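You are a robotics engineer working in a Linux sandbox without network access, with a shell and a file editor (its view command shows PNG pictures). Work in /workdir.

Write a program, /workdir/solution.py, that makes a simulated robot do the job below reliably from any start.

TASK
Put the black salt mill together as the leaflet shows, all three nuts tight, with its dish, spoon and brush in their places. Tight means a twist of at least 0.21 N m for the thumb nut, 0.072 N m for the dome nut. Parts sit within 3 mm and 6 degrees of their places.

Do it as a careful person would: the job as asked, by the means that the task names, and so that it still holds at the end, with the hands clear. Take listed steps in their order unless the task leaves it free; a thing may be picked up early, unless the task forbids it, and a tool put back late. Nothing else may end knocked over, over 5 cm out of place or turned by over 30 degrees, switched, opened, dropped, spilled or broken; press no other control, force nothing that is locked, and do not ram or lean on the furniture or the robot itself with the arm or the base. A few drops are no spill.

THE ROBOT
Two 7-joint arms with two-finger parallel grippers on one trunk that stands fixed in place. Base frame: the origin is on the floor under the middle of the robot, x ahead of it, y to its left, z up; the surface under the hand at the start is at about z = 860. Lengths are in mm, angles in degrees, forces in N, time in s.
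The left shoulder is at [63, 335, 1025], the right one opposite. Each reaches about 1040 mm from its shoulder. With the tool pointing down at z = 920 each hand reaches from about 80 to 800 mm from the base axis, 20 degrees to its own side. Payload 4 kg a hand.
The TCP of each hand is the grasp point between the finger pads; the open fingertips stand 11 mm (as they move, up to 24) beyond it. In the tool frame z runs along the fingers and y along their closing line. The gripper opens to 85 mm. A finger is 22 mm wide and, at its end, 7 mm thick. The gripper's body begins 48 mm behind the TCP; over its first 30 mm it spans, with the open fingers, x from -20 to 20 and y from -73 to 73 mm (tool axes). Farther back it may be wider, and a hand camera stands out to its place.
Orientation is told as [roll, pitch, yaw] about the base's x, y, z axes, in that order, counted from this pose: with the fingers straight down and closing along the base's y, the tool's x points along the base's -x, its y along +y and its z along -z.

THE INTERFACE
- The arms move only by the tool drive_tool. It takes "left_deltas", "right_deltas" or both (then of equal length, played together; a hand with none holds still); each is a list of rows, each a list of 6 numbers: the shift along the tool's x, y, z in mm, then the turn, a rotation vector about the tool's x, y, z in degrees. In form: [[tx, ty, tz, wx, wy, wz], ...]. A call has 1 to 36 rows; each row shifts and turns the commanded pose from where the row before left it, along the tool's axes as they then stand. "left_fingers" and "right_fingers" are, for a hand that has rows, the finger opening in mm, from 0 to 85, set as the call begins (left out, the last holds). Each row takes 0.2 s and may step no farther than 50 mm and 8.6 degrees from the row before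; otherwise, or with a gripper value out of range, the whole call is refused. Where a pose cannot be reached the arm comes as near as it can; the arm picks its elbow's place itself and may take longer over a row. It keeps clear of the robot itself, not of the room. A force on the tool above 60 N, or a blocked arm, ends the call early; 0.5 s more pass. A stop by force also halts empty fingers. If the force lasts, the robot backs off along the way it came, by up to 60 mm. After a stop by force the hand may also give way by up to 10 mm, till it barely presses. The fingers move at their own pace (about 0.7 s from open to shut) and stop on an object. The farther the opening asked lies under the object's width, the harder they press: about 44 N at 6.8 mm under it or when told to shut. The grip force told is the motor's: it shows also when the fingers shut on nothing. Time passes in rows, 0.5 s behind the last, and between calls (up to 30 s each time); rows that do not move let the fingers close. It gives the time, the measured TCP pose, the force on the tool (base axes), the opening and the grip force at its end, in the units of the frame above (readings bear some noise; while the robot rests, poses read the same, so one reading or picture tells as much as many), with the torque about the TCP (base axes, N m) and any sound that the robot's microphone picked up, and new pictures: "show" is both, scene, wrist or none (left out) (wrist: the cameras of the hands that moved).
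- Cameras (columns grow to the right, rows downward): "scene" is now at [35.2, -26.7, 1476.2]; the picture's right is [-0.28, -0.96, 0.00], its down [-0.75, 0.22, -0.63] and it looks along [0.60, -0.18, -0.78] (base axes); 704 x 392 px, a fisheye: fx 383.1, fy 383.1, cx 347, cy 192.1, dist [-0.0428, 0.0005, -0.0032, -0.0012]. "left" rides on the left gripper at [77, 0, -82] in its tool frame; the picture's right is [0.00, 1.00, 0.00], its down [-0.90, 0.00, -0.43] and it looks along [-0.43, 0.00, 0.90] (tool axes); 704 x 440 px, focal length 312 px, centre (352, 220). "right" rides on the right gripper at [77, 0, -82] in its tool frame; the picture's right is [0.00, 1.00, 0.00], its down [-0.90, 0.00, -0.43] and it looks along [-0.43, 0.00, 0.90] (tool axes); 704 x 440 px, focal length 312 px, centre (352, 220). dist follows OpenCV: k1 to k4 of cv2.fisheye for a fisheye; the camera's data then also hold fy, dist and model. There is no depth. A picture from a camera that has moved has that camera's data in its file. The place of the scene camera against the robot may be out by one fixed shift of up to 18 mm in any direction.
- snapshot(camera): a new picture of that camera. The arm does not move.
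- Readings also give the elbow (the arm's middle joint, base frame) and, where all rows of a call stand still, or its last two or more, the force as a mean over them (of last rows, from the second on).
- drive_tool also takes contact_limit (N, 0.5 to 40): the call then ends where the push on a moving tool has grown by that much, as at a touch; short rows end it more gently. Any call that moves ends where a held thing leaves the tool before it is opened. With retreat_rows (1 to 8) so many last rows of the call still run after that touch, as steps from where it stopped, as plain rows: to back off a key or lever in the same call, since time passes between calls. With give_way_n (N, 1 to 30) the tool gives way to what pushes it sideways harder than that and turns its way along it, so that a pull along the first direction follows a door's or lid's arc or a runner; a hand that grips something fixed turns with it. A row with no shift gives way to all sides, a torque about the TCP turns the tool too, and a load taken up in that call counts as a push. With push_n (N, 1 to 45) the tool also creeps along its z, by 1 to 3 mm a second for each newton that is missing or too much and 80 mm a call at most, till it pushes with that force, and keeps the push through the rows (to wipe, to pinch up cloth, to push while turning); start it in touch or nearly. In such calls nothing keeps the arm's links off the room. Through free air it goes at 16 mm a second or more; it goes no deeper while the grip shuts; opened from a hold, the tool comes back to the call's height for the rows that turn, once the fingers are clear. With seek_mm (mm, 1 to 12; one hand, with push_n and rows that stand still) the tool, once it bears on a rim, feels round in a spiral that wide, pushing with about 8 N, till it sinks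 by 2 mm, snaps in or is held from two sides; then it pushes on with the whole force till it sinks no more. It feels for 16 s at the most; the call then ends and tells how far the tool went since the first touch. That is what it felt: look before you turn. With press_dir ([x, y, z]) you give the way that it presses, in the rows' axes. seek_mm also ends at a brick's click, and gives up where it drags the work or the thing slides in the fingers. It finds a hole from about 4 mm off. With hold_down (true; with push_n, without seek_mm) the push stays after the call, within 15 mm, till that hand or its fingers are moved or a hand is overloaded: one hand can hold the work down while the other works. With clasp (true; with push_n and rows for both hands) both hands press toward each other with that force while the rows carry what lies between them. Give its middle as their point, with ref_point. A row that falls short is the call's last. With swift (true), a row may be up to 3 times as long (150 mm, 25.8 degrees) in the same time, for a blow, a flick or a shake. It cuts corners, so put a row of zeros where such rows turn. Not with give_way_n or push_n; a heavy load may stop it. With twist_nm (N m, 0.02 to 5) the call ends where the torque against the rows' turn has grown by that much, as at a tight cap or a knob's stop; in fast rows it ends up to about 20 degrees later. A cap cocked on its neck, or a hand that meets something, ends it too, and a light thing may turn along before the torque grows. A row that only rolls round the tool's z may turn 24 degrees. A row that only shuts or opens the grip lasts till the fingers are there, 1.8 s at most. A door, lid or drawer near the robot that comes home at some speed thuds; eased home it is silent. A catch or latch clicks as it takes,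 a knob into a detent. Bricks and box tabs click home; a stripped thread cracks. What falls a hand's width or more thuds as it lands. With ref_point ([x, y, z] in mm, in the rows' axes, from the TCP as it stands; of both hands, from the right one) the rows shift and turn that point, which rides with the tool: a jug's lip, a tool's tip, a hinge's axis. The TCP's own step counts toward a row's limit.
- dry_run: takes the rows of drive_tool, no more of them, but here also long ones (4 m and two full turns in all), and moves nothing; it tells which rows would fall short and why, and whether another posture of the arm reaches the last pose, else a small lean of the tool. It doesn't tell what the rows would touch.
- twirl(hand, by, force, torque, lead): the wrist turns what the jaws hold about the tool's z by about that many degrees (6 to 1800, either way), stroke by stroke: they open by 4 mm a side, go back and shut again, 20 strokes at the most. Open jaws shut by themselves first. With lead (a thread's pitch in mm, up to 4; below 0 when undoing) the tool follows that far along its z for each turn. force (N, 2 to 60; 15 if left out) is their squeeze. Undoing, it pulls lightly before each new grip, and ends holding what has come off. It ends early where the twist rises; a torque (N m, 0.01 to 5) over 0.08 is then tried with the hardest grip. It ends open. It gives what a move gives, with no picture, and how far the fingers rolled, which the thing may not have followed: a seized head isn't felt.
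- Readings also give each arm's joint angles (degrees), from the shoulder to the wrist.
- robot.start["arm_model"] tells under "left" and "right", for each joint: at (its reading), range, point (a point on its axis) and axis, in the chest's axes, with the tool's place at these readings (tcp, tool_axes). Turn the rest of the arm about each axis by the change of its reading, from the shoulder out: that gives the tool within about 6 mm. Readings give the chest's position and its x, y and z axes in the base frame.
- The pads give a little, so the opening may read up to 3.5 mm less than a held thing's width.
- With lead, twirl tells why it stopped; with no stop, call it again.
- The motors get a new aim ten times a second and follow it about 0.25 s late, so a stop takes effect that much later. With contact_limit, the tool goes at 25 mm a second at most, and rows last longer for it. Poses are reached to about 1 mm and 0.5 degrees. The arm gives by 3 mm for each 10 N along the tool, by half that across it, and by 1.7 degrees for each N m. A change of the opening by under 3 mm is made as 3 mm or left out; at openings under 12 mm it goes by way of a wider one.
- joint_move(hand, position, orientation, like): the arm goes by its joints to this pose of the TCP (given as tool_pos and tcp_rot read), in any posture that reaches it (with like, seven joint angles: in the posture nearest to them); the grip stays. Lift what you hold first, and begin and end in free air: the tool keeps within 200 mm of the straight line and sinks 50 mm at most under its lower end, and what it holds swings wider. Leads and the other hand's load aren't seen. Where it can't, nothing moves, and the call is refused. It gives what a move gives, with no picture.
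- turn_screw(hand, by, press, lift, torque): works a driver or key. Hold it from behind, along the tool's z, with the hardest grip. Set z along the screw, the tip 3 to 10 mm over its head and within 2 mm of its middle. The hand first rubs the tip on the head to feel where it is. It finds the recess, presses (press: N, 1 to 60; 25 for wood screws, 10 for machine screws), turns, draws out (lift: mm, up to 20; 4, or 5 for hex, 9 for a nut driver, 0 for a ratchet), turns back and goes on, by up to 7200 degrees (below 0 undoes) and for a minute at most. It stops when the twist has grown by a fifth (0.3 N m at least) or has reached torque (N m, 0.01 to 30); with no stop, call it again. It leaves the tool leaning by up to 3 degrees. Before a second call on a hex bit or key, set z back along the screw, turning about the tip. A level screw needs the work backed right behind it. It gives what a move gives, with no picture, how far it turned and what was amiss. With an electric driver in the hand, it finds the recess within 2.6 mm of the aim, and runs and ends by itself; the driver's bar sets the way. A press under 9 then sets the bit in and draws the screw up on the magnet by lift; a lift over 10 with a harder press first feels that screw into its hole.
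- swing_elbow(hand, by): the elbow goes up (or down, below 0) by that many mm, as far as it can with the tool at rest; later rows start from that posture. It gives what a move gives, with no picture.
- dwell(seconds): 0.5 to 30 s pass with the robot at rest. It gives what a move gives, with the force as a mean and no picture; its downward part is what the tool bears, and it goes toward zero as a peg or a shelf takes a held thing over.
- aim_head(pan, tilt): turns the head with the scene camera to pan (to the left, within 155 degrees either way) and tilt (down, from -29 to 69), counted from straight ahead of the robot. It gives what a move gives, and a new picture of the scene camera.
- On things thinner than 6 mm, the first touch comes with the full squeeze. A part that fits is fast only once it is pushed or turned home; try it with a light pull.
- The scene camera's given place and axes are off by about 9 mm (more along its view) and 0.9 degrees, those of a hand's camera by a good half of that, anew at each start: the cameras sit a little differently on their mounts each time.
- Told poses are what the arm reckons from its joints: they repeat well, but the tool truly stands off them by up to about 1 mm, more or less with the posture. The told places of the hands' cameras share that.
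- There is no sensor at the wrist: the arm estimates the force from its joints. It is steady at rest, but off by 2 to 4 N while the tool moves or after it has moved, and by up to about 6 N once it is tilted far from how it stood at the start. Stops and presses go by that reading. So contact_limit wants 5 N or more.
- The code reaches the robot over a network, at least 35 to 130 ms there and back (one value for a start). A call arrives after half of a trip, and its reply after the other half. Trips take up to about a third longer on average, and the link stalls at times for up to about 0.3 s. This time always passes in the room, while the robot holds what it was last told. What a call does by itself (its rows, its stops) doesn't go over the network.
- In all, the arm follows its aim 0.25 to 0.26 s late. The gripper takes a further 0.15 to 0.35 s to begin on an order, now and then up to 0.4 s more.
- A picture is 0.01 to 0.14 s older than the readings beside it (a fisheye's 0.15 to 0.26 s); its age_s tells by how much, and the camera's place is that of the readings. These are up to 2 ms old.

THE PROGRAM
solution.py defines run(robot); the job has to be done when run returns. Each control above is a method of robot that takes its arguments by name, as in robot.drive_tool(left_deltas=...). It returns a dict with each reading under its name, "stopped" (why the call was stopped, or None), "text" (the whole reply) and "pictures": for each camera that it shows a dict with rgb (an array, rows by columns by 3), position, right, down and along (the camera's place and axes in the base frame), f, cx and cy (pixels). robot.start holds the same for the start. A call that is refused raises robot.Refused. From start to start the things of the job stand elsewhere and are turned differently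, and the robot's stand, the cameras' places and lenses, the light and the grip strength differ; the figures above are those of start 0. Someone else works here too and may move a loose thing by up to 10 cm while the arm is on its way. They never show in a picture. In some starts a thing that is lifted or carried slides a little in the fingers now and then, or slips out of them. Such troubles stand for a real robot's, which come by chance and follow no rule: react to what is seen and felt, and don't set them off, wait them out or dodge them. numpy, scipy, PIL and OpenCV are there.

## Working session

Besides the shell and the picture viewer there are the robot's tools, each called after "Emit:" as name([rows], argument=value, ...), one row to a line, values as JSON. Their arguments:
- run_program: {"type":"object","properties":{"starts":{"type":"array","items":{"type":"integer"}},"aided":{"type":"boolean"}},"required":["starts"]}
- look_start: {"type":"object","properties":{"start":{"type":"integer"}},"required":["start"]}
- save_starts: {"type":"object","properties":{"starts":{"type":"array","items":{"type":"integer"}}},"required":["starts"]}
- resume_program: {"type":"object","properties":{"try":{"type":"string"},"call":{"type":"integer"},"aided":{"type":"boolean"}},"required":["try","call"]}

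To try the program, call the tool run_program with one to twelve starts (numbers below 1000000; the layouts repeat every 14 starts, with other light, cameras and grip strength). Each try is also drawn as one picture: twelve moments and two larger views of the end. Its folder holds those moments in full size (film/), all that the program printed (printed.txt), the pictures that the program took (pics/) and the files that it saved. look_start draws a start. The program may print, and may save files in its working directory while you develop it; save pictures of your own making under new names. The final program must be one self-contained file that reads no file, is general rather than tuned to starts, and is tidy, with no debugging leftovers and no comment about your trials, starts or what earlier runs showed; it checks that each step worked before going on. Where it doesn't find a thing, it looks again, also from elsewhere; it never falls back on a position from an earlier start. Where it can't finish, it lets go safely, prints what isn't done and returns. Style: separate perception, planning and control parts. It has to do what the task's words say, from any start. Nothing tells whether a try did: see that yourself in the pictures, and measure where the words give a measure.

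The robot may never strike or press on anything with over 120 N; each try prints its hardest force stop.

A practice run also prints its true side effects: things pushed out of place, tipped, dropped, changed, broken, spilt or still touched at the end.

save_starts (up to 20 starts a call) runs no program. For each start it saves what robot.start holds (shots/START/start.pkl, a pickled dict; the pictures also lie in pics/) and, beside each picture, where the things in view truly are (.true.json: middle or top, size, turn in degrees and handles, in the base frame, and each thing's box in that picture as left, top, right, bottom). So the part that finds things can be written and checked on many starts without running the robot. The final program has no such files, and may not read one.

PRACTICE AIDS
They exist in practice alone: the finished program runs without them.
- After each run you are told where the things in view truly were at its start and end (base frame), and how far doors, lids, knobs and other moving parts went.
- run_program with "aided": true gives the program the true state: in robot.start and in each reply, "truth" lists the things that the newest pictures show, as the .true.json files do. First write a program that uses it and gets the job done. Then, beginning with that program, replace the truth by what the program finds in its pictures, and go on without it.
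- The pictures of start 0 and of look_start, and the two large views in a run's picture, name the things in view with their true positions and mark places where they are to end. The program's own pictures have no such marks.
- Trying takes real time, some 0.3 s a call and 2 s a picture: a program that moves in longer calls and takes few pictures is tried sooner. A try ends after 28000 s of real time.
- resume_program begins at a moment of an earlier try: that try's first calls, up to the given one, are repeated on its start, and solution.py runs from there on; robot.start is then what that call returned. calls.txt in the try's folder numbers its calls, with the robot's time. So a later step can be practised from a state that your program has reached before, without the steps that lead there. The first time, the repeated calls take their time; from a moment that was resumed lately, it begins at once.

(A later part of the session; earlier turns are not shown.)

```bash
cd /workdir; cat $(ls -d runs/*_start4 | tail -1)/log.txt | sed 's/array//g; s/  */ /g; s/the force on the tool changed by as much as was asked.*/CONTACT/' | cut -c1-420
```

```text
cal 0.2538162425848515
 arrive t 82.2 p [ 500.13 249.66 1049.74] ('err', ([ 0.13, -0.34, -0.26]), ([0. , 0.2, 0. ])) F [ 0.4 1.3 -0.5] T [-0.33, 0.18, -0.03] w 85.2 0.1 q7 -20.4 None
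 still t 83.0 p [ 500.03 249.76 1049.24] ('err', ([ 0.03, -0.24, -0.76]), ([-0.1, 0.2, 0. ])) F [ 0.5 1.6 -0.5] T [-0.33, 0.19, -0.01] w 85.2 0.1 q7 -20.3 None
 still t 83.8 p [ 500.03 249.86 1049.34] ('err', ([ 0.03, -0.14, -0.66]), ([-0.1, 0.2, 0. ])) F [ 0.5 1.6 -0.5] T [-0.33, 0.18, 0.0] w 85.2 0.2 q7 -20.3 None
 still t 84.6 p [ 500.03 249.76 1049.34] ('err', ([ 0.03, -0.24, -0.66]), ([-0.1, 0.2, 0. ])) F [ 0.5 1.6 -0.5] T [-0.33, 0.18, 0.0] w 85.2 0.1 q7 -20.3 None
 again t 85.4 p [ 500.13 249.56 1050.84] ('err', ([ 0.13, -0.44, 0.84]), ([-0.1, -0.3, -0. ])) F [ 0.3 1.3 -0.7] T [-0.28, 0.09, 0.0] w 85.2 0.0 q7 -20.4 None
 again t 86.2 p [ 499.53 251.06 1050.14] ('err', ([-0.47, 1.06, 0.14]), ([ 0.4, 0.4, -0. ])) F [ 0.3 1. -0.6] T [-0.12, 0.06, 0.02] w 85.2 0.0 q7 -20.5 None
 again t 87.0 p [ 500.93 249.16 1049.74] ('err', ([ 0.93, -0.84, -0.26]), ([-0. , -0.2, 0. ])) F [ 0.7 0.3 -1.1] T [-0.14, 0.07, -0.05] w 85.2 0.1 q7 -20.5 None
 nudge t 87.8 p [ 500.83 249.46 1049.94] ('err', ([ 0.83, -0.54, -0.06]), ([ 0. , -0.2, 0. ])) F [ 0.9 0.2 -0.9] T [-0.13, 0.07, -0.05] w 85.2 0.2 q7 -20.4 None
 nudge t 88.6 p [ 500.83 249.46 1049.94] ('err', ([ 0.83, -0.54, -0.06]), ([ 0. , -0.2, 0. ])) F [ 0.9 0.3 -1. ] T [-0.12, 0.07, -0.06] w 85.2 0.1 q7 -20.4 None
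 nudge t 89.4 p [ 500.83 249.46 1049.94] ('err', ([ 0.83, -0.54, -0.06]), ([ 0. , -0.2, 0. ])) F [ 0.9 0.3 -1. ] T [-0.14, 0.08, -0.05] w 85.2 0.1 q7 -20.4 None
 nudge t 90.2 p [ 501.63 249.56 1050.04] ('err', ([ 1.63, -0.44, 0.04]), ([ 0. , -0.2, 0. ])) F [ 0.6 -0.1 -0.9] T [-0.12, 0.11, -0.11] w 85.2 0.0 q7 -20.4 None
dish pre [543.03 276.48 877.56] 0.48
 gripped t 99.9 p [543.03 276.46 919.04] ('err', ([ 0. , -0.02, 0.5 ]), ([0.06, 0.13, 0.3 ])) F [ 0.9 0.5 -0.2] T [-0.21, 0.2, -0.01] w 57.6 31.3 q7 -38.4 None
 in hand [-0.46 0.19 41.78] 0.39
 mill moved [-0.69 0.63 -0.37] [-0.2 0.25 -0.1 ] 0.62
 in hand [-0.65 0.19 41.92] 0.42 free [-0.85 0.17 42.11] [ 0.01 0. -1. ] 0.43
 mill moved [-0.25 0.03 -0.03] [ 0. 0.08 -0.02] 0.59
 in hand [-0.74 0.22 41.99] 0.44 free [-0.79 0.23 42.03] [ 0.01 0. -1. ] 0.45
 settle t 110.5 p [524.53 91.96 922.44] ('err', ([-0.23, 0.48, -0.15]), ([-0.16, 0.15, 0.1 ])) F [-0.1 -0.4 -1.5] T [0.0, -0.07, 0.03] w 57.6 31.1 q7 -59.4 None
 settle t 111.7 p [524.73 90.86 922.94] ('err', ([-0.03, -0.62, 0.35]), ([-0.16, 0.15, 0.1 ])) F [-0.6 0. -2.4] T [-0.07, 0.02, 0.01] w 57.6 31.7 q7 -59.5 None
 settle t 112.9 p [525.63 91.06 922.44] ('err', ([ 0.87, -0.42, -0.15]), ([ 0.35, -0.09, -0.3 ])) F [ 0.2 1.7 -2.1] T [-0.38, 0.12, -0.16] w 57.6 31.6 q7 -59.5 None
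 settle t 114.1 p [524.53 91.96 922.24] ('err', ([-0.23, 0.48, -0.35]), ([-0.15, -0.16, 0.2 ])) F [ 0.6 0.9 -1.7] T [-0.27, 0.06, -0.07] w 57.6 31.3 q7 -59.6 None
 down t 115.5 p [524.53 91.66 914.84] ('err', ([-0.23, 0.18, 1.25]), ([ 0.03, -0.09, 0.2 ])) F [-0.4 1.1 5.1] T [0.03, 0.2, -0.01] w 57.6 31.3 q7 -59.9 None
 TRUE [('mill base', [534.0, 90.0, 908.0], -92.0, 0), ('small glass dish', [525.0, 92.0, 892.0], -166.0, 0)]
pillar pre [544.06 463.79 877.94] 0.61
 gripped t 130.0 p [543.73 463.96 939.74] ('err', ([-0.33, 0.17, 0.41]), ([0. , 0. , 0.1])) F [0.5 0.8 0.6] T [-0.27, 0.12, -0.04] w 22.8 37.7 q7 -13.9 None
 in hand [ 0.43 0.17 62. ] 0.41
 mill moved [-0.06 -0.88 0.02] [ 0.08 -0.1 -0.05] 0.68
 in hand [-0.08 0.27 62.04] 0.42 free [-0.11 0.32 61.63] [ 0.02 -0.01 -1. ] 0.42
 mill moved [-0.12 0.38 0.09] [ 0.07 -0.05 -0.02] 0.66
 in hand [-0.19 0.32 62.05] 0.4 free [-0.06 0.33 61.54] [ 0.02 -0.01 -1. ] 0.41
 settle t 139.8 p [ 526.33 158.56 1021.04] ('err', ([-0.26, -0.24, 0.35]), ([0.09, 0.03, 0.1 ])) F [ 1.8 0.5 -0.8] T [-0.06, 0.23, 0.01] w 22.8 37.1 q7 -49.9 None
 settle t 141.0 p [ 527.53 158.66 1020.94] ('err', ([ 0.94, -0.14, 0.25]), ([0.09, 0.03, 0.1 ])) F [ 1.8 -0.1 -0.9] T [0.05, 0.23, -0.04] w 22.8 37.8 q7 -49.8 None
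 settle t 142.2 p [ 526.53 158.36 1021.04] ('err', ([-0.06, -0.44, 0.35]), ([0.09, 0.03, 0.1 ])) F [ 1.3 0. -1.1] T [-0.05, 0.24, -0.06] w 22.8 37.9 q7 -49.9 None
 settle t 143.4 p [ 526.33 159.76 1019.94] ('err', ([-0.26, 0.96, -0.75]), ([-0.41, -0.04, -0.4 ])) F [ 1.2 -0.2 -1.3] T [-0.1, 0.23, -0.03] w 22.8 37.1 q7 -49.0 None
 down t 150.0 p [526.73 159.06 935.94] ('err', ([0.14, 0.26, 2.25]), ([0. , 0. , 0.2])) F [-0.3 -0.2 3.9] T [-0.18, 0.11, 0.06] w 22.8 37.9 q7 -52.2 None
 seek t 159.8 p [525.33 159.56 935.04] ('err', ([-1.26, 0.76, 1.35]), ([-0.45, -0.8 , -0. ])) F [ 2.8 1.1 -0.9] T [-0.22, 0.39, -0.15] w 22.0 35.3 q7 -51.6 stopped in row 3 (left hand): it sank and bears again, or is held from two sides; the commanded pose is now the measured one
["left joints allow a turn about the tool's z of: [270.0, -180.0]", 'the left tool went since the first touch: [-1.4, 0.5, -0.8]', 'stopped in row 3 (left hand): it sank and bears again, or is held from two sides; the commanded pose is now the measured one']
 TRUE [('mill base', [534.0, 90.0, 908.0], -92.0, 0), ('wooden pillar', [527.0, 159.0, 900.0], 20.0, 0), ('wooden pillar', [454.0, 331.0, 904.0], 81.0, 0)]
pillar pre [453.58 330.93 877.95] 0.67
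 gripped t 170.4 p [453.63 331.06 939.34] ('err', ([0.05, 0.13, 0.01]), ([ 0.23, -0.34, -0.2 ])) F [ 1.5 1.1 -1.1] T [-0.2, 0.17, -0.07] w 22.8 36.3 q7 -28.4 None
 in hand [-0.73 0. 61.77] 0.39
 mill moved [ 0.14 0.48 -0.07] [-0.21 0.04 0.12] 0.6
 in hand [-0.92 -0. 61.77] 0.43 free [-0.52 -0.04 60.43] [ 0.04 -0. -1. ] 0.46
 mill moved [ 0.2 0.17 -0.09] [-0.09 -0.01 0.03] 0.6
 in hand [-1.04 -0.02 61.75] 0.45 free [-0.8 -0.04 60.98] [ 0.03 -0. -1. ] 0.46
 settle t 180.3 p [ 523.43 23.96 1020.34] ('err', ([-0.61, 0.38, -0.38]), ([-0.05, -0.44, -0. ])) F [ 1.2 0.6 -0.3] T [-0.07, 0.09, -0.06] w 22.8 36.2 q7 -62.9 None
 settle t 181.5 p [ 524.63 23.16 1021.04] ('err', ([ 0.59, -0.42, 0.32]), ([0.38, 0.14, 0. ])) F [ 0.9 0.7 -1.2] T [-0.14, 0.18, 0.04] w 22.8 36.6 q7 -62.7 None
 settle t 182.7 p [ 524.33 23.36 1020.74] ('err', ([ 0.29, -0.22, 0.02]), ([-0.13, 0.06, 0. ])) F [ 0.7 0.3 -0.7] T [-0.05, 0.14, 0.04] w 22.8 36.6 q7 -62.6 None
 settle t 183.9 p [ 524.33 24.16 1020.74] ('err', ([0.29, 0.58, 0.02]), ([-0.13, 0.06, 0. ])) F [ 0.8 0.1 -1.2] T [0.04, 0.15, -0.07] w 22.8 36.2 q7 -62.5 None
 down t 190.7 p [523.73 24.06 935.44] ('err', ([-0.31, 0.48, 1.72]), ([-0.03, 0.09, 0. ])) F [0.3 0.8 0.7] T [-0.11, 0.18, 0.03] w 22.0 34.1 q7 -64.6 stopped in row 30 (left hand): CONTACT
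 TRUE [('mill base', [534.0, 90.0, 908.0], -92.0, 0), ('wooden pillar', [527.0, 159.0, 900.0], 20.0, 0), ('wooden pillar', [522.0, 23.0, 900.0], 91.0, 0)]
bridge pre [679.53 402.37 877.58] 0.67
 gripped t 205.2 p [678.73 402.66 899.84] ('err', ([-0.8 , 0.29, -0.56]), ([-0.5 , -0.06, -0. ])) F [ 0.3 1.2 -1.2] T [-0.18, 0.0, -0.07] w 54.0 33.1 q7 -92.2 None
 in hand [-0.69 0.05 22.89] 0.57
 mill moved [-0.23 -0.38 0.28] [ 0.17 0.04 -0.16] 0.72
 in hand [-0.3 0.09 22.54] 0.66 free [-0.29 0.04 22.45] [-0. 0.01 -1. ] 0.67
 mill moved [ 0. -0.03 -0.17] [-0.09 -0.04 -0.07] 0.74
 in hand [-0.22 -0.05 22.25] 0.66 free [-0.21 -0.08 22.19] [-0.01 0.01 -1. ] 0.66
 settle t 215.9 p [523.83 91.46 980.94] ('err', ([-0.45, 0.22, 0.04]), ([-0.3 , 0.01, 0.07])) F [ 0.7 0.6 -1. ] T [-0.08, 0.27, 0.03] w 54.0 33.0 q7 -119.2 None
 settle t 217.1 p [523.83 91.46 980.74] ('err', ([-0.45, 0.22, -0.16]), ([-0.3 , 0.01, 0.07])) F [ 0.7 0.6 -1.1] T [-0.09, 0.28, 0.03] w 54.0 33.0 q7 -119.2 None
 settle t 218.3 p [524.83 90.86 980.94] ('err', ([ 0.55, -0.38, 0.04]), ([0.2 , 0.09, 0.07])) F [ 0.3 0.5 -0.4] T [-0.19, 0.07, -0.03] w 54.0 32.7 q7 -119.5 None
 settle t 219.5 p [524.73 90.86 980.94] ('err', ([ 0.45, -0.38, 0.04]), ([0.2 , 0.09, 0.07])) F [ 0.3 0.5 -0.4] T [-0.19, 0.07, -0.02] w 54.0 33.3 q7 -119.5 None
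 down t 222.7 p [524.33 90.66 947.94] ('err', ([ 0.05, -0.58, 2.04]), ([-0.2 , 0.01, -0.23])) F [0.4 0.8 4.2] T [-0.07, 0.19, -0.07] w 54.0 33.2 q7 -119.3 None
 seek t 239.5 p [524.33 89.86 946.94] ('err', ([ 0.05, -1.38, 1.04]), ([ 0.49, -0.32, -0.43])) F [5.3 8.3 6.4] T [-0.16, 0.04, 0.26] w 54.0 32.9 q7 -119.1 None
["left joints allow a turn about the tool's z of: [340.0, -100.0]", 'the left tool went since the first touch: [-0.1, -1.0, -1.1]']
 TRUE [('mill base', [534.0, 91.0, 908.0], -92.0, 0), ('wooden bridge', [524.0, 90.0, 932.0], -92.0, 0)]
thumb nut pre [582.65 365.28 877.88] 0.56
 gripped t 253.4 p [582.43 365.86 906.24] ('err', ([-0.22, 0.58, 0.44]), ([0.21, 0.09, 0. ])) F [ 0.4 0.1 -0.8] T [-0.09, -0.02, -0.13] w 28.8 31.4 q7 -52.8 None
 in hand [-0.56 0.1 28.26] 0.6
 mill moved [-0.05 -1.3 -0.03] [ 0.41 -0.15 0.21] 0.59
 in hand [-0.67 0.19 28.4 ] 0.62 free [-0.91 0.15 28.92] [-0.02 0. -1. ] 0.67
 mill moved [0.31 0.3 0.03] [ 0.18 -0.07 -0.01] 0.6
 in hand [-0.7 0.16 28.5 ] 0.66 free [-0.86 0.15 28.84] [-0.02 0. -1. ] 0.69
 settle t 263.0 p [526.73 158.26 986.94] ('err', ([-0.28, 0.37, -0.59]), ([-0.54, 0.45, 0. ])) F [ 0.8 0.1 -1.1] T [-0.1, 0.15, -0.1] w 28.8 31.5 q7 -75.9 None
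 settle t 264.2 p [527.03 157.66 987.74] ('err', ([ 0.02, -0.23, 0.21]), ([ 0.08, -0.06, 0. ])) F [ 0.5 0.8 -1.6] T [-0.22, 0.08, 0.05] w 28.8 30.9 q7 -76.5 None
 settle t 265.4 p [527.03 157.66 987.74] ('err', ([ 0.02, -0.23, 0.21]), ([ 0.08, -0.06, 0. ])) F [ 0.5 0.7 -1.6] T [-0.22, 0.09, 0.04] w 28.8 31.3 q7 -76.5 None
 settle t 266.6 p [526.93 158.76 987.94] ('err', ([-0.08, 0.87, 0.41]), ([ 0.08, -0.06, 0. ])) F [ 0.6 0.4 -1.4] T [-0.14, 0.09, 0.05] w 28.8 31.4 q7 -76.4 None
 down t 269.8 p [527.23 159.06 973.34] ('err', ([0.22, 1.17, 8.81]), ([0.14, 0.01, 0. ])) F [-0.5 1. -0.4] T [-0.09, 0.0, -0.03] w 28.8 31.4 q7 -76.5 stopped in row 13 (left hand): CONTACT
 TRUE [('thumb nut', [527.0, 159.0, 952.0], -85.0, 0), ('thumb nut', [492.0, 450.0, 885.0], 174.0, 0)]
 twirl t 292.9 p [527.33 159.76 972.44] ('err', ([0.32, 1.87, 7.91]), ([ -0.18, -0.46, -179.8 ])) F [ 0.6 1.1 -0.2] T [-0.15, 0.12, 0.12] w 44.4 0.1 q7 89.2 None
['fingers rolled: 360.0', 'strokes: 3']
 TRUE [('mill base', [534.0, 90.0, 908.0], -92.0, 0), ('thumb nut', [527.0, 159.0, 951.0], -85.0, 0), ('thumb nut', [492.0, 450.0, 885.0], 174.0, 0)]
 twirl t 355.2 p [527.13 159.06 971.14] ('err', ([0.12, 1.17, 6.61]), ([-0.39, 0.64, 89.9 ])) F [-0.4 -0.5 -0.3] T [0.05, -0.04, 0.07] w 44.4 0.1 q7 173.3 None
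['fingers rolled: 810.0', 'strokes: 6']
 TRUE [('mill base', [534.0, 90.0, 908.0], -92.0, 0), ('thumb nut', [527.0, 159.0, 948.0], -175.0, 0), ('thumb nut', [492.0, 450.0, 885.0], 174.0, 0)]
 twirl t 416.0 p [526.83 159.46 968.74] ('err', ([-0.18, 1.57, 4.21]), ([-0.29, 0.76, 89.7 ])) F [ 0.1 1.6 -1.2] T [-0.12, 0.12, -0.05] w 44.4 0.1 q7 174.3 None
['fingers rolled: 720.0', 'strokes: 5']
 TRUE [('mill base', [534.0, 90.0, 908.0], -92.0, 0), ('thumb nut', [527.0, 159.0, 946.0], -175.0, 0), ('thumb nut', [492.0, 450.0, 885.0], 174.0, 0)]
 twirl t 456.2 p [526.93 159.46 968.24] ('err', ([-0.08, 1.57, 3.71]), ([ -0.87, -1.06, -134.8 ])) F [-1.3 0.5 -1.3] T [-0.13, -0.2, 0.06] w 44.4 0.1 q7 56.3 the twist at the wrist rose to the torque asked for
['fingers rolled: 270.0', 'strokes: 4', 'stopped: the twist at the wrist rose to the torque asked for']
 TRUE [('mill base', [534.0, 90.0, 908.0], -92.0, 0), ('thumb nut', [527.0, 159.0, 945.0], -100.0, 0), ('thumb nut', [492.0, 450.0, 885.0], 174.0, 0)]
 twirl t 468.1 p [527.13 160.06 968.24] ('err', ([0.12, 2.17, 3.71]), ([ -0.94, -1.18, -137.4 ])) F [-0.5 0.4 -0.5] T [-0.05, -0.06, -0.03] w 44.4 0.1 q7 58.7 the twist at the wrist rose to the torque asked for
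['fingers rolled: 2.0', 'strokes: 2', 'stopped: the twist at the wrist rose to the torque asked for']
 TRUE [('mill base', [534.0, 91.0, 908.0], -92.0, 0), ('thumb nut', [527.0, 159.0, 945.0], -101.0, 0), ('thumb nut', [492.0, 450.0, 885.0], 174.0, 0)]
thumb nut pre [490.97 450.48 877.89] 0.64
 gripped t 483.4 p [490.93 450.76 906.04] ('err', ([-0.04, 0.28, 0.24]), ([-0.01, 0.14, -0.1 ])) F [-0.1 -0.7 -0.5] T [0.15, -0.09, -0.05] w 30.0 31.9 q7 -29.1 None
 in hand [-0.56 0.08 28.28] 0.64
 mill moved [0.47 1.51 0.82] [-0. -0.29 -0.42] 0.57
 in hand [-0.7 0.17 28.43] 0.61 free [-0.96 0.05 29. ] [-0.03 0.01 -1. ] 0.66
 mill moved [-0.08 0.12 0.17] [ 0.08 0. -0.05] 0.58
 in hand [-0.75 0.15 28.55] 0.63 free [-1. 0.05 29.04] [-0.03 0.01 -1. ] 0.66
 settle t 494.3 p [521.73 23.56 987.64] ('err', ([ 0.14, -0.01, -0.05]), ([0.26, 0.31, 0. ])) F [-0.3 0.2 -1.6] T [-0.04, -0.07, -0.13] w 30.0 32.4 q7 -82.7 None
 down t 497.2 p [521.93 23.26 973.24] ('err', ([ 0.34, -0.31, 8.55]), ([ 0.37, -0.18, 0. ])) F [ 1.1 -0.7 0.1] T [0.03, 0.15, -0.02] w 30.0 32.2 q7 -82.9 stopped in row 11 (left hand): CONTACT
 TRUE [('thumb nut', [527.0, 159.0, 945.0], -102.0, 0), ('thumb nut', [522.0, 23.0, 952.0], 175.0, 0)]
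 twirl t 520.6 p [521.33 22.96 972.04] ('err', ([-0.26, -0.61, 7.35]), ([ -0.76, -0.18, 179.9 ])) F [ 0.1 1.3 -1.1] T [-0.3, 0.03, -0.02] w 44.8 0.1 q7 81.0 None
['fingers rolled: 360.0', 'strokes: 3']
 TRUE [('mill base', [534.0, 90.0, 908.0], -92.0, 0), ('thumb nut', [527.0, 159.0, 945.0], -102.0, 0), ('thumb nut', [522.0, 23.0, 951.0], 176.0, 0)]
 twirl t 583.9 p [521.63 23.66 970.64] ('err', ([0.04, 0.09, 5.95]), ([-0.17, 0.76, 89.5 ])) F [ 0.4 0.1 -1.3] T [0.0, 0.09, 0.07] w 44.4 0.0 q7 164.6 None
['fingers rolled: 810.0', 'strokes: 6']
 TRUE [('mill base', [534.0, 90.0, 908.0], -92.0, 0), ('thumb nut', [527.0, 159.0, 945.0], -101.0, 0), ('thumb nut', [522.0, 23.0, 948.0], 92.0, 0)]
 twirl t 644.7 p [521.63 23.66 968.84] ('err', ([0.04, 0.09, 4.15]), ([ 0.16, 0.79, 89.5 ])) F [ 0.5 0.6 -1.1] T [-0.08, 0.08, 0.08] w 44.4 0.0 q7 165.0 None
['fingers rolled: 720.0', 'strokes: 5']
 TRUE [('mill base', [534.0, 90.0, 908.0], -92.0, 0), ('thumb nut', [527.0, 159.0, 945.0], -101.0, 0), ('thumb nut', [522.0, 23.0, 946.0], 94.0, 0)]
 twirl t 709.8 p [522.13 23.76 968.34] ('err', ([0.54, 0.19, 3.65]), ([ -1.38, -0.12, -148.4 ])) F [ 0.1 -0.2 -1.9] T [-0.05, -0.04, -0.06] w 44.4 0.1 q7 56.2 None
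['fingers rolled: 407.0', 'strokes: 7']
 TRUE [('mill base', [534.0, 90.0, 908.0], -92.0, 0), ('thumb nut', [527.0, 159.0, 945.0], -101.0, 0), ('thumb nut', [522.0, 23.0, 945.0], 156.0, 0)]
 twirl t 722.5 p [522.13 23.46 968.34] ('err', ([ 0.54, -0.11, 3.65]), ([ -1.17, 0.13, -153.9 ])) F [-1.4 1. -1. ] T [-0.28, -0.15, 0.09] w 43.6 0.0 q7 60.9 the twist at the wrist rose to the torque asked for
['fingers rolled: 1.0', 'strokes: 2', 'stopped: the twist at the wrist rose to the torque asked for']
 TRUE [('mill base', [534.0, 90.0, 908.0], -92.0, 0), ('thumb nut', [527.0, 159.0, 945.0], -101.0, 0), ('thumb nut', [522.0, 23.0, 945.0], 156.0, 0)]
```

```bash
cd /workdir && ls -la . src dev dev/cache && wc -l src/*.py dev/*.py && cat dev/build.sh
```

```text
.:
total 76
drwxr-xr-x  8 agent agent  4096 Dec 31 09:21 .
drwxr-xr-x 22 root  root   4096 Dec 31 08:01 ..
drwxr-xr-x  3 agent agent  4096 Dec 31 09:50 dev
drwxr-xr-x  2 agent agent  4096 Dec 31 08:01 pics
drwxr-xr-x 19 agent agent  4096 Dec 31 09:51 runs
drwxr-xr-x 36 agent agent  4096 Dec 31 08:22 shots
-rw-r--r--  1 agent agent 39643 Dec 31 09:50 solution.py
drwxr-xr-x  2 agent agent  4096 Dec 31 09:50 src
drwxr-xr-x  3 agent agent  4096 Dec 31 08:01 start0

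dev:
total 4476
drwxr-xr-x 3 agent agent    4096 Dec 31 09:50 .
drwxr-xr-x 8 agent agent    4096 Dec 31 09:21 ..
-rw-r--r-- 1 agent agent    3902 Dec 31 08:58 ba0.py
-rw-r--r-- 1 agent agent    1690 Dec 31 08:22 base.py
-rwxr-xr-x 1 agent agent     135 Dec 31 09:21 build.sh
drwxr-xr-x 2 agent agent    4096 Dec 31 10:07 cache
-rw-r--r-- 1 agent agent    1735 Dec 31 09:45 hough.py
-rw-r--r-- 1 agent agent     760 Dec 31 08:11 listtruth.py
-rw-r--r-- 1 agent agent    3914 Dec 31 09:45 load.py
-rw-r--r-- 1 agent agent 1659063 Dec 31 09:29 m.png
-rw-r--r-- 1 agent agent 2789133 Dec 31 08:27 m2.png
-rw-r--r-- 1 agent agent     705 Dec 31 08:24 mont.py
-rw-r--r-- 1 agent agent     588 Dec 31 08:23 p1.py
-rw-r--r-- 1 agent agent    1367 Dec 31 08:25 p2.py
-rw-r--r-- 1 agent agent     968 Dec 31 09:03 p3.py
-rw-r--r-- 1 agent agent     114 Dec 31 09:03 p3b.py
-rw-r--r-- 1 agent agent    2470 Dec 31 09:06 p4.py
-rw-r--r-- 1 agent agent   33070 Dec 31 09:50 sol.py
-rw-r--r-- 1 agent agent     772 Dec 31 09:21 t1.py
-rw-r--r-- 1 agent agent     887 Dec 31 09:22 t2.py
-rw-r--r-- 1 agent agent    1014 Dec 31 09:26 t3.py
-rw-r--r-- 1 agent agent     571 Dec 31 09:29 t4.py
-rw-r--r-- 1 agent agent     447 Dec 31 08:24 tri.py
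-rw-r--r-- 1 agent agent    4909 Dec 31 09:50 x0.py
-rw-r--r-- 1 agent agent    1664 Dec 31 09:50 x1.py

dev/cache:
total 4212
drwxr-xr-x 2 agent agent   4096 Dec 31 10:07 .
drwxr-xr-x 3 agent agent   4096 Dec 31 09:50 ..
-rw-r--r-- 1 agent agent 437265 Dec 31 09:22 005_start13.pkl
-rw-r--r-- 1 agent agent 231185 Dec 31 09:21 006_start0.pkl
-rw-r--r-- 1 agent agent 225425 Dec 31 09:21 006_start1.pkl
-rw-r--r-- 1 agent agent 313841 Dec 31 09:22 006_start10.pkl
-rw-r--r-- 1 agent agent 351665 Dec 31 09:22 006_start11.pkl
-rw-r--r-- 1 agent agent 258305 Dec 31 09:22 006_start12.pkl
-rw-r--r-- 1 agent agent 311249 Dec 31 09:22 006_start2.pkl
-rw-r--r-- 1 agent agent 245057 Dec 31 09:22 006_start3.pkl
-rw-r--r-- 1 agent agent 340529 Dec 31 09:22 006_start5.pkl
-rw-r--r-- 1 agent agent 262433 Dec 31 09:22 006_start6.pkl
-rw-r--r-- 1 agent agent 326177 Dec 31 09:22 006_start7.pkl
-rw-r--r-- 1 agent agent 326417 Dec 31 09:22 006_start8.pkl
-rw-r--r-- 1 agent agent 320033 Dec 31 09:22 006_start9.pkl
-rw-r--r-- 1 agent agent 316913 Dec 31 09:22 007_start9.pkl
-rw-r--r-- 1 agent agent    940 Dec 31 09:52 cal_s4.pkl
-rw-r--r-- 1 agent agent   1290 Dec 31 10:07 mill_s4.pkl

src:
total 56
drwxr-xr-x 2 agent agent 4096 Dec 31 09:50 .
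drwxr-xr-x 8 agent agent 4096 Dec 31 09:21 ..
-rw-r--r-- 1 agent agent  461 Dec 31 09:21 00_head.py
-rw-r--r-- 1 agent agent 2412 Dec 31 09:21 10_geometry.py
-rw-r--r-- 1 agent agent 9206 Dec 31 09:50 20_solids.py
-rw-r--r-- 1 agent agent 3120 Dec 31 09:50 22_parts.py
-rw-r--r-- 1 agent agent 2072 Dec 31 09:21 25_gripper.py
-rw-r--r-- 1 agent agent 8937 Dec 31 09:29 30_camera.py
-rw-r--r-- 1 agent agent 4018 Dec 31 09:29 34_fit.py
-rw-r--r-- 1 agent agent 2844 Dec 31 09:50 60_arm.py
   16 src/00_head.py
  104 src/10_geometry.py
  221 src/20_solids.py
   64 src/22_parts.py
   50 src/25_gripper.py
  177 src/30_camera.py
   84 src/34_fit.py
   84 src/60_arm.py
   69 dev/ba0.py
   31 dev/base.py
   24 dev/hough.py
   13 dev/listtruth.py
   60 dev/load.py
   15 dev/mont.py
   13 dev/p1.py
   30 dev/p2.py
   20 dev/p3.py
    5 dev/p3b.py
   42 dev/p4.py
  800 dev/sol.py
   15 dev/t1.py
   18 dev/t2.py
   18 dev/t3.py
   12 dev/t4.py
    8 dev/tri.py
   71 dev/x0.py
   23 dev/x1.py
 2087 total
#!/bin/bash
# build.sh [extra files appended to solution.py]
cd /workdir; cat src/*.py > dev/sol.py; cat dev/sol.py "$@" > solution.py
```

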